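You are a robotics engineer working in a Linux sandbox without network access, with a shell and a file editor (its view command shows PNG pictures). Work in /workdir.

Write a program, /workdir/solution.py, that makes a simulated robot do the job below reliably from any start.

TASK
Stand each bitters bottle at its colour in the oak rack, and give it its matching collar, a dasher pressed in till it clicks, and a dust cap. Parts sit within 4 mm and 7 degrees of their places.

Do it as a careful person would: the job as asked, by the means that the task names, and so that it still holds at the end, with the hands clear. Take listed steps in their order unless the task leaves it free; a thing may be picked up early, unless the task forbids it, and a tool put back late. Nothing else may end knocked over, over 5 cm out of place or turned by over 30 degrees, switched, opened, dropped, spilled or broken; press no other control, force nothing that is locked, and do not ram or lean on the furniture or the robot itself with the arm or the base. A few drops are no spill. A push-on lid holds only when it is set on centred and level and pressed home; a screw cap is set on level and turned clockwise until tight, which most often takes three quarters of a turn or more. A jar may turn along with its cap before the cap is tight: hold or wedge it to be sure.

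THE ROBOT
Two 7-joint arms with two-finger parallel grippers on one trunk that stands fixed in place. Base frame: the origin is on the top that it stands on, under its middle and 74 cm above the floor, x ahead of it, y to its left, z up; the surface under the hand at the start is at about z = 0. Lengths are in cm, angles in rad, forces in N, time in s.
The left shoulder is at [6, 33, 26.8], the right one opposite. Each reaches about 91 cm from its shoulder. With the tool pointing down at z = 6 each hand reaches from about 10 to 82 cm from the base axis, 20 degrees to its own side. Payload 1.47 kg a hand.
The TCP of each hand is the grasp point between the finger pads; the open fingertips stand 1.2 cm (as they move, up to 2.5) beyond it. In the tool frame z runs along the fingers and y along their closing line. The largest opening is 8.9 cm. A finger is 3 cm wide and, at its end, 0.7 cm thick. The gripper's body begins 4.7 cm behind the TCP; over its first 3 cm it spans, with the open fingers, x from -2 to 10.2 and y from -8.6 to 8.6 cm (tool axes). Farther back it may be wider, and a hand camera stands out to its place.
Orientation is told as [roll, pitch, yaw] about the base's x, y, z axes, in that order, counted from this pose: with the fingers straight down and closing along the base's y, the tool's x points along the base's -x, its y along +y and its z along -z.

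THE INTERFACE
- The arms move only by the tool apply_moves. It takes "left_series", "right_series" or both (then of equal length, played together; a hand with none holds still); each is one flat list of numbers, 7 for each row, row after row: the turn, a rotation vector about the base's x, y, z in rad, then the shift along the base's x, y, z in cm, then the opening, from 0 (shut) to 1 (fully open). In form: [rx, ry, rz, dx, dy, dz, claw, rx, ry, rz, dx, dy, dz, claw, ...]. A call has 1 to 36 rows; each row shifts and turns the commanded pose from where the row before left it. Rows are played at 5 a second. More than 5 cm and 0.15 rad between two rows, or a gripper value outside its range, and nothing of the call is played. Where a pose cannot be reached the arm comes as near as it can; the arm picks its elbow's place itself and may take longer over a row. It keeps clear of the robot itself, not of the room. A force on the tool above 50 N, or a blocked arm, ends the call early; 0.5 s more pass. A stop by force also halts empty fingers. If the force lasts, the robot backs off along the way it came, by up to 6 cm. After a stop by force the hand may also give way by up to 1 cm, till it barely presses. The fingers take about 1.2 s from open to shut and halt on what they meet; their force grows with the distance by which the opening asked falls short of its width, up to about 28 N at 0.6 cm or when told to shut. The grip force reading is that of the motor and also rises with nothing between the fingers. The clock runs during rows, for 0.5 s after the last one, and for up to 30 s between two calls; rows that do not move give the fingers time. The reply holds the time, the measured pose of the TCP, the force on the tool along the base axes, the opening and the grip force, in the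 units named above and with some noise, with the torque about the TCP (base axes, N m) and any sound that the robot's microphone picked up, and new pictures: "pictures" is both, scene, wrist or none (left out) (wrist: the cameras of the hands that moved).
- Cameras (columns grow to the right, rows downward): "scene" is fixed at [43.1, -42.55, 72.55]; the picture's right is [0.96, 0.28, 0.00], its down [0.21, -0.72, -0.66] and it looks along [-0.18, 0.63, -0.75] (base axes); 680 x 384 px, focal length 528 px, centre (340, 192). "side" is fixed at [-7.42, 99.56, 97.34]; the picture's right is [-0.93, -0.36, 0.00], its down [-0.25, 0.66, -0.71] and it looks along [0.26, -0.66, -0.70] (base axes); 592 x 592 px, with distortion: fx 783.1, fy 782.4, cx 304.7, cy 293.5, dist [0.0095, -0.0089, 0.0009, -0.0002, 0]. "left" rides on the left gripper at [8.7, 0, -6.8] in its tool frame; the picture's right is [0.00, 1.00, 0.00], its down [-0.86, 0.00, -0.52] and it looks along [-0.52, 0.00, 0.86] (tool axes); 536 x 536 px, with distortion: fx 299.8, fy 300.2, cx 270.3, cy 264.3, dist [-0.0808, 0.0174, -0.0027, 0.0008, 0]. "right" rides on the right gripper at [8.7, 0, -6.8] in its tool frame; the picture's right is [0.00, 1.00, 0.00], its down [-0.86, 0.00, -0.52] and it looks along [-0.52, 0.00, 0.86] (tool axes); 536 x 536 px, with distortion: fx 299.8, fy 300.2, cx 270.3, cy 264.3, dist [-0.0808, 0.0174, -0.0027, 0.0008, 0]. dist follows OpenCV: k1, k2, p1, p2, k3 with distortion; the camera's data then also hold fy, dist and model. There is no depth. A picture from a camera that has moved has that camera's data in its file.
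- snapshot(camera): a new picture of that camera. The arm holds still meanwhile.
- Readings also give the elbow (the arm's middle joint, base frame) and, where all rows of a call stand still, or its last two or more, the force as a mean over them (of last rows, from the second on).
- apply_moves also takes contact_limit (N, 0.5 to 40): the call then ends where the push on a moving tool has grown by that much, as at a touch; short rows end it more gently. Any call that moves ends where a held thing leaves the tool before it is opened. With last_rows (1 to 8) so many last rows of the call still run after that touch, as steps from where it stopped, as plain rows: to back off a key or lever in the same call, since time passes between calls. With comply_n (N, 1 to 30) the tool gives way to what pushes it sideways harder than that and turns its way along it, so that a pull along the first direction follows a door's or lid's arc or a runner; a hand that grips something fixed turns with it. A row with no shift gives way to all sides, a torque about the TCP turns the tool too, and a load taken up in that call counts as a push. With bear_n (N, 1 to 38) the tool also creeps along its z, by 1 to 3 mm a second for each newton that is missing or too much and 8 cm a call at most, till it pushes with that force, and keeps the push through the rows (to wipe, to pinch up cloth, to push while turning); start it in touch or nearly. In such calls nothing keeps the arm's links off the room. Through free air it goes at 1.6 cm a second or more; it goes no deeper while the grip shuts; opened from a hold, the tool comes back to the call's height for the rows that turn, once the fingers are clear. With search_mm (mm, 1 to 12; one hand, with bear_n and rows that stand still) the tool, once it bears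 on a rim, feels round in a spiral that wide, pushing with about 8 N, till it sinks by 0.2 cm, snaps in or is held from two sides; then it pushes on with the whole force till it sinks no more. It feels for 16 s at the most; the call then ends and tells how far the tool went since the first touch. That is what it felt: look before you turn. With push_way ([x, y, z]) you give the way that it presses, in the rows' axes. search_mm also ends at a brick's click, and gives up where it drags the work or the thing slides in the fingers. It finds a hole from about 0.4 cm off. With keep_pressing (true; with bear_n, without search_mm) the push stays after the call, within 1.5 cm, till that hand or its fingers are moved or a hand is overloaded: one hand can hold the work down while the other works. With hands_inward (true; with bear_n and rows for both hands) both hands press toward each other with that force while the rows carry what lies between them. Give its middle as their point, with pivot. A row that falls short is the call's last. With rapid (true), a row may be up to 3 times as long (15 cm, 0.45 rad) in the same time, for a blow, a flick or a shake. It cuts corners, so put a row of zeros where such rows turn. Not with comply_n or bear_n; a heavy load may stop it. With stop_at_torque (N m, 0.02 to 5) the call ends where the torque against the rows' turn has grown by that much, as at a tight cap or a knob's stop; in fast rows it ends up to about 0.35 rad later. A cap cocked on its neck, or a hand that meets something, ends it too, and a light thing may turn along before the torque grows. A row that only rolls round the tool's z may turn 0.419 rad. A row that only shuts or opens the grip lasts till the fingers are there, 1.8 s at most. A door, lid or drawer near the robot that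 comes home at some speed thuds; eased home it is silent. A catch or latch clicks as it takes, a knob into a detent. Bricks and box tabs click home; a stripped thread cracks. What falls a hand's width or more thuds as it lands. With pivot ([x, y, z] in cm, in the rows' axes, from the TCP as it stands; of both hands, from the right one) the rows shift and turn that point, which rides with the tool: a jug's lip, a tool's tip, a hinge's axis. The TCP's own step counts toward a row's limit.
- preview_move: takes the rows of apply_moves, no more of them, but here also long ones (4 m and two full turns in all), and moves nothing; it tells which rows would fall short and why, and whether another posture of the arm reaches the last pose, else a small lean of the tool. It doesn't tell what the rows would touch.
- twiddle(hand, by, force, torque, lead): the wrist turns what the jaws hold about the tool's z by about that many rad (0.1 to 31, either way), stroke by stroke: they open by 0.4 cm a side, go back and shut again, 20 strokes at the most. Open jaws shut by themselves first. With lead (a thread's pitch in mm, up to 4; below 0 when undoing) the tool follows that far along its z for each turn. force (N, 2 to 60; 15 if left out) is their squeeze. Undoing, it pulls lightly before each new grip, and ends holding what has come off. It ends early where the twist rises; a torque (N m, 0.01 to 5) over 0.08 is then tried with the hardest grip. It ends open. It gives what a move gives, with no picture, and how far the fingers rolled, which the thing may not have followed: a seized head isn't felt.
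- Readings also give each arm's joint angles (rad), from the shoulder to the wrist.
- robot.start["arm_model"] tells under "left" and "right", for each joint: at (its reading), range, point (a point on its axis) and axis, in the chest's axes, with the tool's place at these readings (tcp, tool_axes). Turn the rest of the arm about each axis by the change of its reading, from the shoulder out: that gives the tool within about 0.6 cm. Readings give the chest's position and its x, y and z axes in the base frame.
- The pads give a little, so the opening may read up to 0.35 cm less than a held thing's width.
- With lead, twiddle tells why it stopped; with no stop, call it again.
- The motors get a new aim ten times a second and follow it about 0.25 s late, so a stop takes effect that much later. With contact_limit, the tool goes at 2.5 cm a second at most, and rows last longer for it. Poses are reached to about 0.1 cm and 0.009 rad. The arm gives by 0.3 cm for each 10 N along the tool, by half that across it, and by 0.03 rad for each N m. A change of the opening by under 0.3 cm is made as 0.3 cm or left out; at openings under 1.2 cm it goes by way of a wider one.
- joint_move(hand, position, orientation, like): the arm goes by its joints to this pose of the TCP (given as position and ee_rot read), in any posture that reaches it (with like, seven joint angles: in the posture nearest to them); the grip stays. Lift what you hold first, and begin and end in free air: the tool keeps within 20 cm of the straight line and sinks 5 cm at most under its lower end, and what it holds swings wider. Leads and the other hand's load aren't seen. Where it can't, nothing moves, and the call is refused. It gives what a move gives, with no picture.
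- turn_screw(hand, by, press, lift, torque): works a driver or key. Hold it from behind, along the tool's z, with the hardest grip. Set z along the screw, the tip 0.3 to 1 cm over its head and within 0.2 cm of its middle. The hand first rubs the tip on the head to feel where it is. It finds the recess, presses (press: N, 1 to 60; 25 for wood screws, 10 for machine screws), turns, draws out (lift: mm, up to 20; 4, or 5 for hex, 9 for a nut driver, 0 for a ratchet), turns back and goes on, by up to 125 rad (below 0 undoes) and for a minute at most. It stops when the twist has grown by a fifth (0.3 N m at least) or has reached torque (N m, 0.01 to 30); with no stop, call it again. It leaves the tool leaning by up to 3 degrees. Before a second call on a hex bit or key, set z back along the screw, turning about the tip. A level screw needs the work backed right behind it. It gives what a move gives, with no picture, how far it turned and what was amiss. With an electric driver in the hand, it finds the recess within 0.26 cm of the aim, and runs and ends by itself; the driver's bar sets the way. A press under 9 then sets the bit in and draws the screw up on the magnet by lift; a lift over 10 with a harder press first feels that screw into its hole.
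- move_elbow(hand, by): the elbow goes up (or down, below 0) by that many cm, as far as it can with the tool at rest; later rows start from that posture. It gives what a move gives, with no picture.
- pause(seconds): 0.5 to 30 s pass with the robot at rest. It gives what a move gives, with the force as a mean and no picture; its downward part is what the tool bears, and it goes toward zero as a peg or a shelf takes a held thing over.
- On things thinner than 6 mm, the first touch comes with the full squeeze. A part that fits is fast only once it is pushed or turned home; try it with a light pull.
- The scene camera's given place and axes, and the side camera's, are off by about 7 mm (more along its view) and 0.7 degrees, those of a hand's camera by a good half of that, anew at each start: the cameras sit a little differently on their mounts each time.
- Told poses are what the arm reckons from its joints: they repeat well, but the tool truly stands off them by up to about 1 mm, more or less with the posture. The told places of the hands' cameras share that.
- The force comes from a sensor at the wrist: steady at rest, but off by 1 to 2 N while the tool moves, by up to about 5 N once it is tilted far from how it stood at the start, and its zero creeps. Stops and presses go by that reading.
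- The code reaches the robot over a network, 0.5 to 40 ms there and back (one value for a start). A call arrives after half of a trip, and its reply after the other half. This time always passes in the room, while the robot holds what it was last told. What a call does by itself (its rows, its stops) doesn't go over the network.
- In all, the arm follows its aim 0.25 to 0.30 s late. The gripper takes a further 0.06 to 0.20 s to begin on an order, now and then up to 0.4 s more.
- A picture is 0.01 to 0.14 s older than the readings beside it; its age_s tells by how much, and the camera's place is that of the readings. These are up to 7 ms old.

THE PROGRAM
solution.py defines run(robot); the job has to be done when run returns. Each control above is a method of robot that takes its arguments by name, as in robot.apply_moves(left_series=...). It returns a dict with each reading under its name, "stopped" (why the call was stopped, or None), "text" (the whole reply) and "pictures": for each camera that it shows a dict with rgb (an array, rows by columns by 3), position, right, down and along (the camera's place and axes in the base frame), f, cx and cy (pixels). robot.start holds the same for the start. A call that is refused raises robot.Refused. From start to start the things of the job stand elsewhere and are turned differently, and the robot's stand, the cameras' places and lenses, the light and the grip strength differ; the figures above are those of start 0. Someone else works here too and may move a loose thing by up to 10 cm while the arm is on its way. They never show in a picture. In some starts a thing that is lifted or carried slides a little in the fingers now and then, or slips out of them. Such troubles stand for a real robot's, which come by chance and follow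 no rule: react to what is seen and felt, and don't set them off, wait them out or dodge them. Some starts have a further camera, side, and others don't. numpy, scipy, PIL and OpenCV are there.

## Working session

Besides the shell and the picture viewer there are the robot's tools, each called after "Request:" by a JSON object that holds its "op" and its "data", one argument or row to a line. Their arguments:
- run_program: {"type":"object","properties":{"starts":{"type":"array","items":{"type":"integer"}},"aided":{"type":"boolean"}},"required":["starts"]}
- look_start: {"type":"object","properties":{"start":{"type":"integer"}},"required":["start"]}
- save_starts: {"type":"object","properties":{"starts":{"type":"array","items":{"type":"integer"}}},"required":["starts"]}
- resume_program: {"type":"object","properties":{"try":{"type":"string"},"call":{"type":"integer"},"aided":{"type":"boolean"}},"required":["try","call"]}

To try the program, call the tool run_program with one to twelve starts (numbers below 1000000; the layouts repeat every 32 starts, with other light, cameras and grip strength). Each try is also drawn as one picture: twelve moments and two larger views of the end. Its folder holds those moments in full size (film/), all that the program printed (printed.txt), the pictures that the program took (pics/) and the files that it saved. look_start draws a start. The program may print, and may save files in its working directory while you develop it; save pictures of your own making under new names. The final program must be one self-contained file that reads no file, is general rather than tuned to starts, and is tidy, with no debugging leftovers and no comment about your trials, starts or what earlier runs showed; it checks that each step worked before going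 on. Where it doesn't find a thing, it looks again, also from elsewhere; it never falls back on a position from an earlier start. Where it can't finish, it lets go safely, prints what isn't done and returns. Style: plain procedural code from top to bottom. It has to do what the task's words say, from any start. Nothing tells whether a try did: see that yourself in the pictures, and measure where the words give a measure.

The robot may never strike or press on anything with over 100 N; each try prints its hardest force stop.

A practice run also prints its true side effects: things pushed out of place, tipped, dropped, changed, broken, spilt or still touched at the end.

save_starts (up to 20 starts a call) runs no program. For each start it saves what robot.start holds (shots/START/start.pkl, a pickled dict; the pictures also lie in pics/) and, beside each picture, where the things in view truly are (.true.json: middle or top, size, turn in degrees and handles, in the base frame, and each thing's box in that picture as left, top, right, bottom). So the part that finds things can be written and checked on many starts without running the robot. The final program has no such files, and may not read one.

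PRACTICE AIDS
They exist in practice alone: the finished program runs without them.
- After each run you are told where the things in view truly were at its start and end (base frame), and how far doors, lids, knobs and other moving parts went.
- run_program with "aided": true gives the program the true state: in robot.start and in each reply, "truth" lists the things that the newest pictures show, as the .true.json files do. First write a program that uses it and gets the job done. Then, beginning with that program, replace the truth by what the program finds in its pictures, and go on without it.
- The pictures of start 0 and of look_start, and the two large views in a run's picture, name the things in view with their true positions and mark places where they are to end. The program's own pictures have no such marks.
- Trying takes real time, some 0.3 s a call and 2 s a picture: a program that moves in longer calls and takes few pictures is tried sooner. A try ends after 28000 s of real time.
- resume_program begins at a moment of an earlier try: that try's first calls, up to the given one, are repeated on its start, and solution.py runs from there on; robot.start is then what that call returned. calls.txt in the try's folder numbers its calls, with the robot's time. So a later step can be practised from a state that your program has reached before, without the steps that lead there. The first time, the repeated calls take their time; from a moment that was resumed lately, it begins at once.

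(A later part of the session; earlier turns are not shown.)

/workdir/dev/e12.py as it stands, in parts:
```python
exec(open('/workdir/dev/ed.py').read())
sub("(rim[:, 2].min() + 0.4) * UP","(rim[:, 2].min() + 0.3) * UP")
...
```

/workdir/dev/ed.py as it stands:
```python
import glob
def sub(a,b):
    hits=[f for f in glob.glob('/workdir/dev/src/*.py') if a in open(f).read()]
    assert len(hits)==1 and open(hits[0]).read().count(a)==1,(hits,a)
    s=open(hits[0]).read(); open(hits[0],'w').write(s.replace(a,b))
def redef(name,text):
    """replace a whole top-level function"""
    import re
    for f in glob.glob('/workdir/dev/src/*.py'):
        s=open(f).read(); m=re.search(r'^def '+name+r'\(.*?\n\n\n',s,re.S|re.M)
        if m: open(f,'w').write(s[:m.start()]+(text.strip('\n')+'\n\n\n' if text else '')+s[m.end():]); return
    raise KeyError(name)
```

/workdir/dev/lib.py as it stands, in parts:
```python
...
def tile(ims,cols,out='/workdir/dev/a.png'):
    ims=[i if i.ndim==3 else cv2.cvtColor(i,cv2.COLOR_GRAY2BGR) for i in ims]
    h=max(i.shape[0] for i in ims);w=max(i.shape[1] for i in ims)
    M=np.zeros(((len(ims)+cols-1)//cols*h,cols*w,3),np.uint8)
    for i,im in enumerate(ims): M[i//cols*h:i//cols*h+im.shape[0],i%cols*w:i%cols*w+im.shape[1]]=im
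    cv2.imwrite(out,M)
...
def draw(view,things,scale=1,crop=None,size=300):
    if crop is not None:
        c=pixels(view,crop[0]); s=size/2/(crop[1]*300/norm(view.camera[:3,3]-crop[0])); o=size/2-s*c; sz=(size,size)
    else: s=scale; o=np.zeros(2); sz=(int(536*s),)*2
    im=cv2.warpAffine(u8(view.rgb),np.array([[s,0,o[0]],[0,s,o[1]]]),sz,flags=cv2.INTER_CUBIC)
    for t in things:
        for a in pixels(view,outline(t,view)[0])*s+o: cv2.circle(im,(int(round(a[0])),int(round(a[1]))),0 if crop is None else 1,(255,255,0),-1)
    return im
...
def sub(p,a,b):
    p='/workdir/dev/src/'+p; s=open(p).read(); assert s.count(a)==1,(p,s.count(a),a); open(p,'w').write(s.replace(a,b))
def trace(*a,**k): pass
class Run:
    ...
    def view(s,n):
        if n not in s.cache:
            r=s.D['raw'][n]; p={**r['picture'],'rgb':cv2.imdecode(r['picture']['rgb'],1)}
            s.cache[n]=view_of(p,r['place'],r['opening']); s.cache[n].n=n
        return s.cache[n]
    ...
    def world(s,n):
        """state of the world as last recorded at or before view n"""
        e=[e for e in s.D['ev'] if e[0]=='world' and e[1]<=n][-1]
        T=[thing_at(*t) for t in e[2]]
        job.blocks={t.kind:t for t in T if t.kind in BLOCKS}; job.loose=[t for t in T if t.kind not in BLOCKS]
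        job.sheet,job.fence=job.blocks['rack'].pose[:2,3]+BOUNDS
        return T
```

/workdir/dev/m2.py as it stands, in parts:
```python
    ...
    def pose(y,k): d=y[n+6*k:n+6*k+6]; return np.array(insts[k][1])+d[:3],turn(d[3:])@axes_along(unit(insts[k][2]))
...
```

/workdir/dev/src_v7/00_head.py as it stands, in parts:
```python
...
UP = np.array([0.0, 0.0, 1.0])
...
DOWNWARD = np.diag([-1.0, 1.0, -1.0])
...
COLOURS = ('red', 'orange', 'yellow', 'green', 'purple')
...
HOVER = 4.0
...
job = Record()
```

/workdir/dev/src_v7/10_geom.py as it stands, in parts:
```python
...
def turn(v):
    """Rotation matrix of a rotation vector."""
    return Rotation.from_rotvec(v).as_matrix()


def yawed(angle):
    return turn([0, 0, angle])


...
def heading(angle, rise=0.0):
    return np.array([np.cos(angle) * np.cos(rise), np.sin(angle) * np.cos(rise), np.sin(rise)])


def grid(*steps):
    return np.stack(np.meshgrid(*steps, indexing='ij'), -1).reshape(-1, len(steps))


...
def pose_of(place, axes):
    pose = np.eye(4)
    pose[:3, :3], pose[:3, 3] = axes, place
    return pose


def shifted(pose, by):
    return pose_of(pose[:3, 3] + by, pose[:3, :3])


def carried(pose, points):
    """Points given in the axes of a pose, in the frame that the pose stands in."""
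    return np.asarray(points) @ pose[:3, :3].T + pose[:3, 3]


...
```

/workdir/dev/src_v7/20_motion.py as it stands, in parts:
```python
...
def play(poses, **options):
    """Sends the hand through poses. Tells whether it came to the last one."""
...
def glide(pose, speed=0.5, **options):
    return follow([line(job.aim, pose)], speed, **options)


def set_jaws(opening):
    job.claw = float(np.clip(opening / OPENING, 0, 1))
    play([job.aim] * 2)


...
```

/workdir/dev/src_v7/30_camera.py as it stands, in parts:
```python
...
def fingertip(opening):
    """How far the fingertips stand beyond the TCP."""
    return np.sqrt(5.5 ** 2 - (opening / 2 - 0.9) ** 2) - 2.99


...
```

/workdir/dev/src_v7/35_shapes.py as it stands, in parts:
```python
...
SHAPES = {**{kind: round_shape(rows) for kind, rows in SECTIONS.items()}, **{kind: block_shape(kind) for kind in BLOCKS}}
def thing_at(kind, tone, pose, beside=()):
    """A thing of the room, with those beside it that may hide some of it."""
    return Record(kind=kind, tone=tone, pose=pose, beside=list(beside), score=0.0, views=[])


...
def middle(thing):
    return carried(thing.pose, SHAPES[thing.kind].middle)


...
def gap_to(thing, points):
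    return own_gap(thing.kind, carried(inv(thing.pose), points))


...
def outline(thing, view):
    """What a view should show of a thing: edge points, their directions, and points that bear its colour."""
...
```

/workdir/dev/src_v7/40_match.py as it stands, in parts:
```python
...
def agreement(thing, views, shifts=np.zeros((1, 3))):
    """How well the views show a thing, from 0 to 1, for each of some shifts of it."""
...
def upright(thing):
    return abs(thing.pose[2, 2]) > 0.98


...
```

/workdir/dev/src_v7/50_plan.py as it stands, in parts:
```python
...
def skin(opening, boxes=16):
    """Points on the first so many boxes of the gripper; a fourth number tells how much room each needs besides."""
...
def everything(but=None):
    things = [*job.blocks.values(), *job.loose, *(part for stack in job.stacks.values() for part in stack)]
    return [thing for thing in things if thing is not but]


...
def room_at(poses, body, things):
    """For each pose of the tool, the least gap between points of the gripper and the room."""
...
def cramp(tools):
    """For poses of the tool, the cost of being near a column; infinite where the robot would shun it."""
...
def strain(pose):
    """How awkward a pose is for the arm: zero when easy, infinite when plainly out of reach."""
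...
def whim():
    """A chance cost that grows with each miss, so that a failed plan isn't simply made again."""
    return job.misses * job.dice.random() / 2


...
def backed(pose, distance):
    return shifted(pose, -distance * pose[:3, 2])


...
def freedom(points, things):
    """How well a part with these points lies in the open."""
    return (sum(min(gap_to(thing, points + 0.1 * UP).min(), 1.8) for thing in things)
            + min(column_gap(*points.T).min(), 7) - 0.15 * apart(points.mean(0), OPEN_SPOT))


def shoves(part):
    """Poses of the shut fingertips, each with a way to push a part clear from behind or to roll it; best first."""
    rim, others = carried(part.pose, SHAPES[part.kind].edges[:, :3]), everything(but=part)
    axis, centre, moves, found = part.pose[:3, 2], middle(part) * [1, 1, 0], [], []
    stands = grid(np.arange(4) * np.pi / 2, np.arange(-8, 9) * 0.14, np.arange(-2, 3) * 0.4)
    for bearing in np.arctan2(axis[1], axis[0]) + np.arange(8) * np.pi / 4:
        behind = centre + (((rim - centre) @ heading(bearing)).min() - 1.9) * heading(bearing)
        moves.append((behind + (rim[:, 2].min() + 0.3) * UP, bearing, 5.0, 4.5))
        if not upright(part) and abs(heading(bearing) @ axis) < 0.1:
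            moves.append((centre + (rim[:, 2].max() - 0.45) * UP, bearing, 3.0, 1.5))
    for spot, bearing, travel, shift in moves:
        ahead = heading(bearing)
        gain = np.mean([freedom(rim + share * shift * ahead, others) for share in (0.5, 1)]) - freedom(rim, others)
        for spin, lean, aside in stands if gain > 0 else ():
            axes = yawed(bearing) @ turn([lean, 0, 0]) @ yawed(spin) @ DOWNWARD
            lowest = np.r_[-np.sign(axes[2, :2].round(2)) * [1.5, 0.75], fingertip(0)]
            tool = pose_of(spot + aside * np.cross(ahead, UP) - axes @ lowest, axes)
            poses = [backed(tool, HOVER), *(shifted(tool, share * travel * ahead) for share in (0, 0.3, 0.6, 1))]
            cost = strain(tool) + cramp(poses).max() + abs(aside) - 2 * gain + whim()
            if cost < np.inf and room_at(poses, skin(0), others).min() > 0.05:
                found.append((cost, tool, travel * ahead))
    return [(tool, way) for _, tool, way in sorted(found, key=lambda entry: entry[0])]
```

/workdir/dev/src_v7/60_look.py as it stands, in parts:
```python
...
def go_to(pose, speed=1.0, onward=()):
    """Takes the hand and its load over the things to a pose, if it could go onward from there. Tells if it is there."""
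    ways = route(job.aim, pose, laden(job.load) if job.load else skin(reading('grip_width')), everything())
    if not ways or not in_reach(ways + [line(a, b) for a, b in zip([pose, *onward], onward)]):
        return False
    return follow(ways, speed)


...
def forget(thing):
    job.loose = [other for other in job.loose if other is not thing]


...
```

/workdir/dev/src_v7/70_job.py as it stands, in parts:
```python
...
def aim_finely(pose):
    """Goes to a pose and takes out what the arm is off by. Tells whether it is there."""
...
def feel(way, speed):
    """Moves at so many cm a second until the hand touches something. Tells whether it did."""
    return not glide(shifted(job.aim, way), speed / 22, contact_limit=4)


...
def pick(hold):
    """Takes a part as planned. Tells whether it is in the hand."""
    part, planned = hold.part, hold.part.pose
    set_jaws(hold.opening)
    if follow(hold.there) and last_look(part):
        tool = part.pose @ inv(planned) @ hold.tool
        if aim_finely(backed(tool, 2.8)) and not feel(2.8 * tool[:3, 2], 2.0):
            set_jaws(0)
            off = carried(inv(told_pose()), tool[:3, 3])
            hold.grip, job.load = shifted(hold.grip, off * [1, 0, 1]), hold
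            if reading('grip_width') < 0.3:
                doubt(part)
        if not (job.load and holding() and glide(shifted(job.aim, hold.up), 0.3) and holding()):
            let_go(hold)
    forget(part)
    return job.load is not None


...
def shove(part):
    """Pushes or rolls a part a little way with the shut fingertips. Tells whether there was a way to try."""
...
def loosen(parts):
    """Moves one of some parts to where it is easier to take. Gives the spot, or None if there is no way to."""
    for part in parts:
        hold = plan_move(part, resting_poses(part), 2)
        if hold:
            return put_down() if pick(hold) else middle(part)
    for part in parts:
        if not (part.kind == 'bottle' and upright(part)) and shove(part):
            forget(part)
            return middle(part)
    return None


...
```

```bash
cd /workdir/dev && cat > t42.py <<'EOF'
exec(open('/workdir/dev/lib.py').read())
R=Run('026_start112'); ims=[]
for n in (72,73,74,75,76,77,78,79):
    if n<len(R.D['raw']): ims.append(draw(R.view(n),[],crop=(np.array([15.8,26.3,.8]),5),size=300)); print(n,R.D['raw'][n]['call'])
tile(ims,4)
EOF
python3 t42.py; grep "examine.*cap" ../runs/026_start112/trace.txt | cut -c1-150 | head
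```

```text
72 492
73 501
74 508
75 513
76 516
77 519
78 522
79 525
[335|170] examine views33-33 0s True cap/black@[23.74,3.61,1.1]as0.81
[335|170] examine views33-33 0s True cap/black@[17.36,19.4,2.9]as0.80
[335|170] examine views33-33 0s True cap/black@[18.77,40.53,1.1]as0.78
[360|180] examine views33-36 15s True cap/black@[16.31,25.28,0.77]a[1.0,-0.08,0.01]s0.61
[376|189] examine views36-39 11s True cap/black@[15.36,27.46,0.78]a[-1.0,0.05,-0.0]s0.70
[802|468] examine views69-69 0s True cap/black@[23.74,3.61,1.1]as0.81
[836|487] examine views72-72 0s True cap/black@[17.36,19.4,2.9]as0.80
[870|508] examine views75-75 0s True cap/black@[18.77,40.53,1.1]as0.78
[899|525] examine views80-80 0s True cap/black@[15.29,27.45,0.73]a[-1.0,0.03,-0.02]s0.73
[899|525] examine views80-80 0s True cap/black@[16.3,25.26,0.72]a[1.0,-0.07,0.02]s0.70
```

View /workdir/dev/a.png

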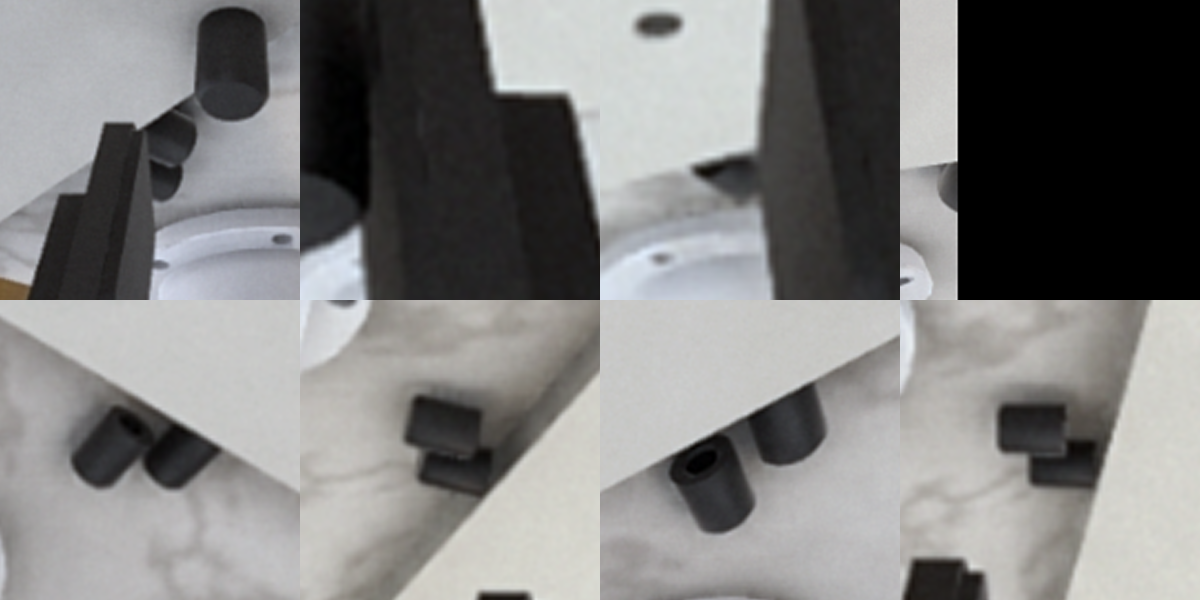

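```bash
cd /workdir/dev && cat > e13.py <<'EOF'
exec(open('/workdir/dev/ed.py').read())
redef('shoves','''def shoves(part):
    """Poses of the shut fingertips that push a part clear from behind or roll it under their length, with the way."""
    rim, others = carried(part.pose, SHAPES[part.kind].edges[:, :3]), everything(but=part)
    axis, centre, moves, found = part.pose[:3, 2], middle(part) * [1, 1, 0], [], []
    for bearing in np.arctan2(axis[1], axis[0]) + np.arange(8) * np.pi / 4:
        ahead = heading(bearing)
        behind = centre + (((rim - centre) @ ahead).min() - 1.9) * ahead
        moves.append((behind + (rim[:, 2].min() + 0.3) * UP, bearing, 5.0, 4.5, np.arange(4) * np.pi / 2))
        if not upright(part) and abs(ahead @ axis) < 0.1:
            moves.append((centre - 0.75 * ahead + (rim[:, 2].max() - 0.45) * UP, bearing, 3.0, 1.5, [0, np.pi]))
    for spot, bearing, travel, shift, spins in moves:
        ahead = heading(bearing)
        track = [rim + 0.1 * UP + share * shift * ahead for share in (0, 0.5, 1)]
        gain = np.array([freedom(points, others) for points in track]) @ [-1, 0.5, 0.5]
        gaps = [min(gap_to(block, points).min() for block in job.blocks.values()) for points in track]
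        if gain <= 0 or min(gaps) < min(gaps[0], 0.1) - 0.03:
            continue
        for spin, lean, aside in grid(spins, np.arange(-8, 9) * 0.14, np.arange(-2, 3) * 0.4):
            axes = yawed(bearing) @ turn([lean, 0, 0]) @ yawed(spin) @ DOWNWARD
            lowest = np.r_[-np.sign(axes[2, :2].round(2)) * [1.5, 0.75], fingertip(0)]
            tool = pose_of(spot + aside * np.cross(ahead, UP) - axes @ lowest, axes)
            poses = [backed(tool, HOVER), *(shifted(tool, share * travel * ahead) for share in (0, 0.3, 0.6, 1))]
            cost = strain(tool) + cramp(poses).max() + 2 * abs(aside) - 2 * gain + whim()
            if cost < np.inf and room_at(poses, skin(0), others).min() > 0.05:
                found.append(Record(part=part, tool=tool, way=travel * ahead, cost=cost))
    return found
''')
sub("gap_to(thing, points + 0.1 * UP).min(), 1.8)","gap_to(thing, points).min(), 1.8)")
redef('shove','''def shove(move):
    """Pushes or rolls a part a little way with the shut fingertips. Tells whether the hand could get there."""
    if not go_to(backed(move.tool, HOVER), onward=[move.tool, shifted(move.tool, move.way)]):
        return False
    trace('nudge', at=move.tool[:3, 3], z=move.tool[:3, 2], x=move.tool[:3, 0], way=move.way)
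    if aim_finely(shifted(move.tool, UP)):
        if feel(-UP, 0.9):
            play([shifted(job.aim, -0.08 * UP)])
        glide(shifted(job.aim, move.way), 0.06, contact_limit=6)
    glide(backed(job.aim, HOVER), 0.3)
    forget(move.part)
    return True
''')
sub('''    for part in parts:
        if not (part.kind == 'bottle' and upright(part)) and shove(part):
            forget(part)
            return middle(part)
    return None
''','''    set_jaws(0)
    moves = [move for part in parts if not (part.kind == 'bottle' and upright(part)) for move in shoves(part)]
    for move in sorted(moves, key=lambda move: move.cost)[:50]:
        if shove(move):
            return middle(move.part)
    return None
''')
EOF
python3 e13.py; cat > t43.py <<'EOF'
exec(open('/workdir/dev/lib.py').read())
for run,n,keep in (('026_start112',85,2),('026_start144',45,2),('026_start124',45,2),('019_start21',72,1),('017_start12',45,2)):
    R=Run(run); T=R.world(n); caps=[t for t in job.loose if t.kind=='cap' and not upright(t) and t.pose[2,3]<5]; job.loose=caps
    job.holes={c:i for i,c in enumerate(COLOURS)}
    print(run,[(middle(p).round(1),p.pose[:3,2].round(2)) for p in caps])
    M=sorted([m for p in caps for m in shoves(p)],key=lambda m:m.cost); seen=set()
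    for m in M:
        k=(id(m.part),tuple(m.way.round(1)))
        if k in seen: continue
        seen.add(k); print('  ',round(m.cost,2),middle(m.part).round(1),m.way.round(1),m.tool[:3,3].round(1),m.tool[:3,2].round(2),m.tool[:3,0].round(2),sum((id(q.part),tuple(q.way.round(1)))==k for q in M))
EOF
python3 t43.py
cat > t44.py <<'EOF'
exec(open('/workdir/dev/lib.py').read())
ims=[]
for run in ('026_start61','026_start124','026_start21'):
    R=Run(run); E=[e for e in R.D['ev'] if e[0]=='seat' and e[3]=='red' and e[2]=='bottle' and any(b[0]=='dasher' for b in e[6])]
    for e in E[:3]:
        t=thing_at(e[2],e[3],e[4],[thing_at(*b) for b in e[6]]); v=R.view(e[1]); job.holes={}
        print(run,e[1],len(outline(t,v)[0]),agreement(t,[v]))
        ims.append(draw(v,[t],crop=(carried(e[4],[0,0,9.]),5),size=330))
tile(ims,3)
EOF
python3 t44.py
```

```text
026_start112 [(array([16.3, 25.3,  0.7]), array([ 1.  , -0.07,  0.02])), (array([15.3, 27.5,  0.7]), array([-1.  ,  0.03, -0.02]))]
   1.33 [15.3 27.5  0.7] [0.1 3.  0. ] [15.8 26.7  3.3] [-0.74  0.02 -0.67] [-0.03 -1.    0.  ] 4
026_start144 [(array([15.3, 27.3,  0.8]), array([-0.96,  0.29, -0.02])), (array([16.3, 25.3,  0.9]), array([ 1.  , -0.07, -0.  ]))]
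   -0.73 [15.3 27.3  0.8] [0.9 2.9 0. ] [16.  26.3  3.6] [-0.62  0.19 -0.76] [-0.29 -0.96  0.  ] 12
   0.07 [15.3 27.3  0.8] [-0.9 -2.9  0. ] [16.5 27.7  3.6] [-0.62  0.19 -0.76] [0.29 0.96 0.  ] 12
026_start124 [(array([17.8, 40.7,  0.8]), array([-0.4 , -0.91, -0.02])), (array([18.4, 42.3,  0.8]), array([-0.93,  0.36, -0.04]))]
   0.14 [17.8 40.7  0.8] [-2.7  1.2  0. ] [18.7 41.   3.7] [-0.21 -0.49 -0.85] [ 0.91 -0.4   0.  ] 34
   0.46 [17.8 40.7  0.8] [-1.8  4.7  0. ] [17.8 37.3  3. ] [-0.26 -0.1  -0.96] [ 0.9   0.35 -0.28] 3
019_start21 [(array([14.6, 31.1,  0.9]), array([ 0.25, -0.97, -0.  ]))]
   -0.88 [14.6 31.1  0.9] [ 1.3 -4.8  0. ] [15.5 34.5  2.7] [-0.62 -0.16 -0.76] [-0.25  0.97  0.  ] 2
   -0.59 [14.6 31.1  0.9] [2.5 4.3 0. ] [14.2 27.7  2.7] [-0.56  0.33 -0.76] [-0.5  -0.86  0.  ] 4
017_start12 []
026_start61 59 0 [0.]
026_start61 60 122 [0.204]
026_start61 75 114 [0.651]
026_start124 91 116 [0.254]
026_start21 56 121 [0.296]
```

View /workdir/dev/a.png

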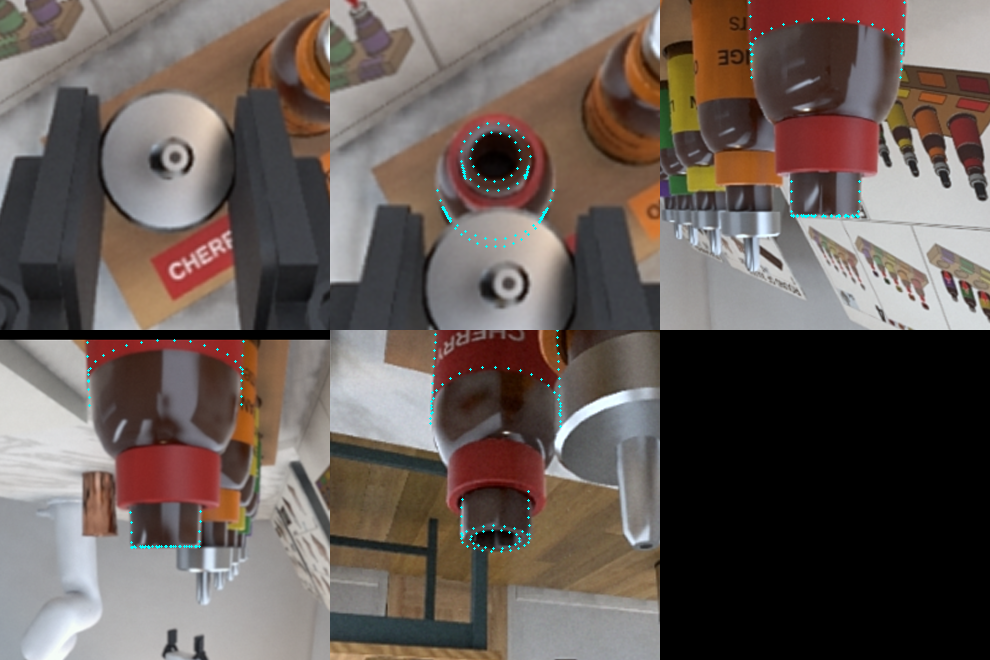

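```bash
cd /workdir/dev; wc -l src/*; cat build.py; cat src/00_head.py src/10_geom.py src/20_motion.py
```

```text
  108 src/00_head.py
   66 src/10_geom.py
  112 src/20_motion.py
  133 src/30_camera.py
  108 src/35_shapes.py
  182 src/40_match.py
  101 src/45_find.py
  258 src/50_plan.py
  175 src/60_look.py
  342 src/70_job.py
 1585 total
#!/usr/bin/env python3
# build.py [main file]  -> solution.py
import sys,glob
src=''.join(open(f).read() for f in sorted(glob.glob('/workdir/dev/src/*.py')))
for f in sys.argv[1:]: src+='\n\n'+open(f).read()
open('/workdir/solution.py','w').write(src.rstrip()+'\n')
compile(src,'solution.py','exec')
print(len(src.splitlines()),'lines')
"""Builds the bitters set: bottles into the rack, then collars, dashers and dust caps.

Lengths are in cm, angles in rad, forces in N. A pose is a 4 x 4 matrix in the base frame. All parts
are round, so a part is told by the place of its origin and by its axis, which points up once it is fitted.
"""
from collections import Counter
from functools import lru_cache
from types import SimpleNamespace as Record

import cv2
import numpy as np
from numpy.linalg import inv, norm
from scipy.optimize import least_squares, linear_sum_assignment
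from scipy.spatial.transform import Rotation

UP = np.array([0.0, 0.0, 1.0])

# The robot.
BASES = {'left': np.array([6.0, 33.0, 0.0]), 'right': np.array([6.0, -33.0, 0.0])}
DOWNWARD = np.diag([-1.0, 1.0, -1.0])
OPENING = 8.89
CAMERA_PLACE = np.array([8.7, 0.0, -6.8])
CAMERA_AXES = np.array([[0, 1, 0], [-0.8561, 0, -0.5169], [-0.5169, 0, 0.8561]]).T

# Places for a hand as x, y, z, pitch and yaw. The right one is parked; the left one does the work.
PARKED = (32, -40, 34, 0, -1.0)
READY = (31, 16, 30, 0, np.pi - 0.6)
POSTURE = [0.6, -0.6, 0, 2.4, 0, 1.35, 0]  # of the arm when ready
SURVEY = [(34, 46, 24, 0.5, -0.5), (32, 44, 24, 0, -1.6), (37, 34, 20, 0, -3.0), (37, 14, 22, 0, -3.3),
          (30, 8, 24, 0, -4.6), (32, -4, 26, 0.3, -4.0), (22, 2, 28, 0.5, -2.2), (40, 6, 26, 0.5, -1.3),
          (38, 24, 24, 0.5, -1.0), (27, 30, 20, 0.2, -1.2)]
CORNERS = [(37, 26), (37, 6), (20, 16), (20, 46), (38, 48), (28, -10), (10, -2), (48, -8), (6, 50)]

# Colours: hue and its tolerance in degrees, then the ranges of saturation and of brightness (white is 1).
COLOURS = ('red', 'orange', 'yellow', 'green', 'purple')
TONES = {'red': (2, 10, 0.45, 2, 0.45, 9), 'orange': (26, 7, 0.54, 2, 0.5, 9), 'yellow': (52, 11, 0.42, 2, 0.45, 9),
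         'green': (120, 28, 0.25, 2, 0.25, 9), 'purple': (270, 22, 0.25, 2, 0.25, 9),
         'black': (0, 999, -1, 0.24, -1, 0.45), 'cork': (31, 11, 0.22, 0.62, 0.45, 9),
         'copper': (15, 11, 0.3, 2, 0.55, 9), 'oak': (28, 8, 0.3, 0.56, 0.62, 9), 'pale': (0, 999, -1, 0.15, 0.8, 9)}

# Round things by the corners of their section (radius, height). The letters tell what a picture shows there:
# r a rim at the corner, w an outline of the wall up to the next corner, p the thing's colour on that wall.
SECTIONS = {
    'bottle': [(0, 0, ''), (2, 0, 'rw'), (2, 2.65, 'rwp'), (2, 6.15, 'rw'), (2, 6.9, ''), (1.7, 7.45, ''),
               (0.98, 7.95, 'w'), (0.98, 10.4, 'r'), (0.7, 10.4, 'r'), (0.6, 8, ''), (0, 8, '')],
    'collar': [(1.12, 0, 'rp'), (1.45, 0, 'rwp'), (1.45, 1.3, 'rp'), (1.12, 1.3, 'r')],
    'dasher': [(0, -1.18, 'p'), (0.48, -1.18, 'rwp'), (0.56, -0.6, 'wp'), (0.56, 0, ''), (1.3, 0, 'rw'),
               (1.3, 0.95, 'r'), (0.29, 0.95, 'w'), (0.29, 2.4, ''), (0.15, 2.65, 'r'), (0, 2.65, '')],
    'cap': [(0.45, 0, 'p'), (0.85, 0, 'rwp'), (0.85, 2.05, 'r'), (0.68, 2.2, 'rp'), (0, 2.2, ''), (0, 1.9, ''),
            (0.45, 1.9, '')],
    'cup': [(0, 0, ''), (2.5, 0, 'rwp'), (2.88, 9.35, 'r'), (0, 9.35, '')]}
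# The rises of the axis at which they can come to rest.
RESTS = {'bottle': (np.pi / 2, 0), 'collar': (np.pi / 2, 0, 0.7), 'dasher': (np.pi / 2, 0, 0.6, -0.6),
         'cap': (np.pi / 2, 0), 'cup': (np.pi / 2,)}

# The rack and the board that the dashers stand in, with the middles of their holes and labels.
BLOCKS = {'rack': np.array([34, 8.5, 3.4]), 'board': np.array([30, 15.5, 1.8])}
RACK_HOLES = np.array([[6.6 * k, 0.87, 3.4] for k in range(-2, 3)])
RACK_LABELS = np.array([[6.6 * k, -2.9, 3.4] for k in range(-2, 3)])
BOARD_HOLES = np.array([[6.0 * k, 0, 1.8] for k in range(-2, 3)])

# How much a pose may give when it is fitted to pictures: along x, y, z and about them.
STANDING = (1, 1, 0.01, 1e-4, 1e-4, 1e-4)
LYING = (1, 1, 0.1, 0.1, 0.1, 0.3)
FLAT = (1, 1, 0.01, 1e-4, 1e-4, 0.1)

# How a kind is looked for: by what (None is its colour), at which heights, how broad a patch, how far round
# the patch.
SEARCHES = {'bottle': (None, (2.5, 4.4), 1.0, 1.8), 'collar': (None, (1.0, 2.8, 4.4), 0.7, 1.2),
            'dasher': ('busy', (1.3, 3.1), 0.6, 1.0), 'cap': (None, (1.0, 2.8, 4.4), 0.35, 1.0),
            'cup': (None, (6.0,), 1.6, 2.0)}
# The agreement with the pictures from which a thing may be there, and from which it surely is.
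LIKELY = {'bottle': 0.35, 'collar': 0.35, 'dasher': 0.24, 'cap': 0.45, 'cup': 0.4}
SEATED = {'bottle': 0.33, 'collar': 0.36, 'dasher': 0.2, 'cap': 0.43}
SURE = {'bottle': 0.5, 'collar': 0.56, 'dasher': 0.45, 'cap': 0.62, 'cup': 0.6}

# What is to be found, by kind and colour.
PART_TONES = {'dasher': 'cork', 'cap': 'black'}
PARTS = {**{(kind, colour): 1 for kind in ('bottle', 'collar') for colour in COLOURS},
         **{sort: 5 for sort in reversed(PART_TONES.items())}}
CUPS = {('cup', 'copper'): 3}

# Handling. Where the pads may go: the width there, and from where to where along the axis.
GRIPS = {'bottle': [(2.04, 8.2, 10.4), (4.0, 3.0, 6.6)], 'collar': [(2.9, 0, 1.3)], 'dasher': [(2.6, 0, 0.95)],
         'cap': [(1.7, 0.7, 2.1)]}
SEATS = {'bottle': 1.2, 'collar': 9.25, 'dasher': 11.6, 'cap': 12.55}  # heights of the fitted parts' origins
ENTRIES = {'bottle': 2.2, 'collar': 2.35, 'dasher': 1.18, 'cap': 1.7}  # how far above that they begin to go in
SLACK = {'bottle': 0.0, 'collar': 0.4, 'dasher': 0.15, 'cap': 0.25}  # how far above it they may be let go
LAY_DOWN = {'bottle': (np.pi / 2,), 'collar': (np.pi / 2, 0), 'dasher': (0,), 'cap': (np.pi / 2, 0, -0.6)}
# Where a part is tried when it meets a rim: along the pads, where the camera tells least, and across them.
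PROBES = [(0, 0), (0.15, 0), (-0.15, 0), (0.3, 0), (-0.3, 0), (0, 0), (0, 0.13), (0, -0.13), (0.45, 0), (-0.45, 0),
          (0, 0), (0.15, 0.15), (-0.15, -0.15), (0.15, -0.15), (-0.15, 0.15), (0.6, 0), (-0.6, 0)]
HOVER = 4.0
OPEN_SPOT = (31, 10, 0)  # where the hand has the most freedom
# From the rack's middle: in x to the foot of the sheet behind it, in y to where another job's kit begins.
BOUNDS = np.array([5.5, -36.0])
TALLEST = 12.0  # of the things that aren't looked for
# The arms' bases and the mast between them: x, y, radius, and how much wider they are at shoulder height.
COLUMNS = [(6, 33, 5.5, 4.5), (6, -33, 5.5, 4.5), (-1, 0, 6.5, 0)]

SIGHT = np.geomspace(0.1, 8, 16)  # steps along a line of sight
FAR = 3.0  # gaps are reckoned up to this
CELL = 0.25  # of the maps of the table
MAP_X, MAP_Y = np.arange(0, 58, CELL), np.arange(-28, 68, CELL)

job = Record()


# ---------------------------------------------------------------- geometry


def turn(v):
    """Rotation matrix of a rotation vector."""
    return Rotation.from_rotvec(v).as_matrix()


def yawed(angle):
    return turn([0, 0, angle])


def turn_between(new, old):
    """Rotation vector that takes the axes old to the axes new."""
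    return Rotation.from_matrix(new @ old.T).as_rotvec()


def unit(v):
    v = np.asarray(v, float)
    return v / (norm(v, axis=-1, keepdims=True) + 1e-12)


def swing(a, b):
    """The shortest rotation vector that takes direction a to direction b."""
    across = np.cross(a, b)
    if norm(across) < 1e-6 and np.dot(a, b) < 0:
        return np.pi * unit(np.cross(a, [0.6, 0.8, 0.01]))
    return unit(across) * np.arctan2(norm(across), np.dot(a, b))


def axes_along(axis):
    return turn(swing(UP, axis))


def heading(angle, rise=0.0):
    return np.array([np.cos(angle) * np.cos(rise), np.sin(angle) * np.cos(rise), np.sin(rise)])


def grid(*steps):
    return np.stack(np.meshgrid(*steps, indexing='ij'), -1).reshape(-1, len(steps))


def apart(a, b):
    """Level distance between two points."""
    return float(np.hypot(a[0] - b[0], a[1] - b[1]))


def pose_of(place, axes):
    pose = np.eye(4)
    pose[:3, :3], pose[:3, 3] = axes, place
    return pose


def shifted(pose, by):
    return pose_of(pose[:3, 3] + by, pose[:3, :3])


def carried(pose, points):
    """Points given in the axes of a pose, in the frame that the pose stands in."""
    return np.asarray(points) @ pose[:3, :3].T + pose[:3, 3]


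def station(x, y, z, pitch, yaw):
    return pose_of([x, y, z], yawed(yaw) @ turn([0, pitch, 0]) @ DOWNWARD)


# ---------------------------------------------------------------- moving the hand


def reading(name):
    return job.reply[f'{job.hand}_{name}']


def told_pose():
    return pose_of(reading('position'), Rotation.from_euler('xyz', reading('ee_rot')).as_matrix() @ DOWNWARD)


def use(hand):
    """Makes a hand the one that moves."""
    job.hand, job.base = hand, BASES[hand]
    job.aim, job.claw = told_pose(), 1.0


def round_base(pose):
    """A pose as the arm has it: bearing, radius, height, two angles of lean, and the spin of the wrist."""
    x, y, z = pose[:3, 3] - job.base
    bearing = np.arctan2(y, x)
    axes = yawed(-bearing) @ pose[:3, :3] @ DOWNWARD
    lean = swing(UP, axes[:, 2])
    level = turn(-lean) @ axes
    return np.array([bearing, np.hypot(x, y), z, *lean[:2], np.arctan2(-level[1, 0], level[0, 0]) % (2 * np.pi)])


def line(start, end):
    """The straight way between two poses, as a function of 0 to 1."""
    spin, shift = turn_between(end[:3, :3], start[:3, :3]), end[:3, 3] - start[:3, 3]
    return lambda t: pose_of(start[:3, 3] + t * shift, turn(t * spin) @ start[:3, :3])


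def arc(start, end):
    """The way between two poses round the arm's base. The tool straightens up between two different leans."""
    first, last = round_base(start), round_base(end)
    if not 0.6 < first[5] < 2 * np.pi - 0.6 and np.allclose(start[:3, :3], job.aim[:3, :3], atol=0.02):
        wrist = reading('joint angles')[6] * np.sign(job.base[1])
        first[5] += 2 * np.pi * np.round((np.pi - wrist - first[5]) / (2 * np.pi))

    def pose_at(t):
        bearing, radius, z, lean_x, lean_y, spin = first + t * (last - first)
        if norm(last[3:5] - first[3:5]) > 0.5:
            lean_x, lean_y = abs(2 * t - 1) * (first if t < 0.5 else last)[3:5]
        axes = yawed(bearing) @ turn([lean_x, lean_y, 0]) @ yawed(-spin) @ DOWNWARD
        return pose_of(job.base + radius * heading(bearing) + z * UP, axes)
    return pose_at


def rows_through(start, poses):
    return np.array([[*turn_between(b[:3, :3], a[:3, :3]), *(b[:3, 3] - a[:3, 3])]
                     for a, b in zip([start] + poses, poses)])


def length(way):
    """How many rows a way takes at full speed."""
    rows = rows_through(way(0), [way(t) for t in np.arange(1, 9) / 8])
    return 8 * max(norm(rows[:, :3], axis=1).max() / 0.135, norm(rows[:, 3:], axis=1).max() / 4.4)


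def paced(way, speed):
    """The poses of a way, one for each row, with a gentle start and stop."""
    count = int(length(way) / speed) + 3
    steps = np.minimum(1, np.minimum(np.arange(1, count + 1), np.arange(count, 0, -1)) / 2.5)
    return [way(t) for t in np.cumsum(steps) / steps.sum()]


def series(poses):
    rows = rows_through(job.aim, poses)
    return {job.hand + '_series': np.c_[rows, np.full(len(rows), job.claw)].ravel().tolist()}


def play(poses, **options):
    """Sends the hand through poses. Tells whether it came to the last one."""
    for first in range(0, len(poses), 36):
        batch = poses[first:first + 36]
        try:
            job.reply = job.robot.apply_moves(**series(batch), **options)
        except job.robot.Refused:
            return False
        job.aim = batch[-1]
        job.clicked |= any(text.startswith('heard') and ('snap' in text or 'click' in text)
                           for text in job.reply['text'].splitlines())
        if job.reply['stopped'] or norm(told_pose()[:3, 3] - batch[-1][:3, 3]) > 0.6:
            job.aim = told_pose()
            return False
    return True


def follow(ways, speed=1.0, **options):
    return play([pose for way in ways if length(way) > 1e-3 for pose in paced(way, speed)] + [ways[-1](1)], **options)


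def glide(pose, speed=0.5, **options):
    return follow([line(job.aim, pose)], speed, **options)


def set_jaws(opening):
    job.claw = float(np.clip(opening / OPENING, 0, 1))
    play([job.aim] * 2)


def in_reach(ways):
    """Asks the robot whether the hand can follow these ways from where it is."""
    shares = [max(1, round(min(length(way) / 2.5, 34 / len(ways)))) for way in ways]
    poses = [way(step / count) for way, count in zip(ways, shares) for step in range(1, count + 1)]
    try:
        return job.hand + ' hand would fall short' not in job.robot.preview_move(**series(poses[:36]))
    except job.robot.Refused:
        return False
```

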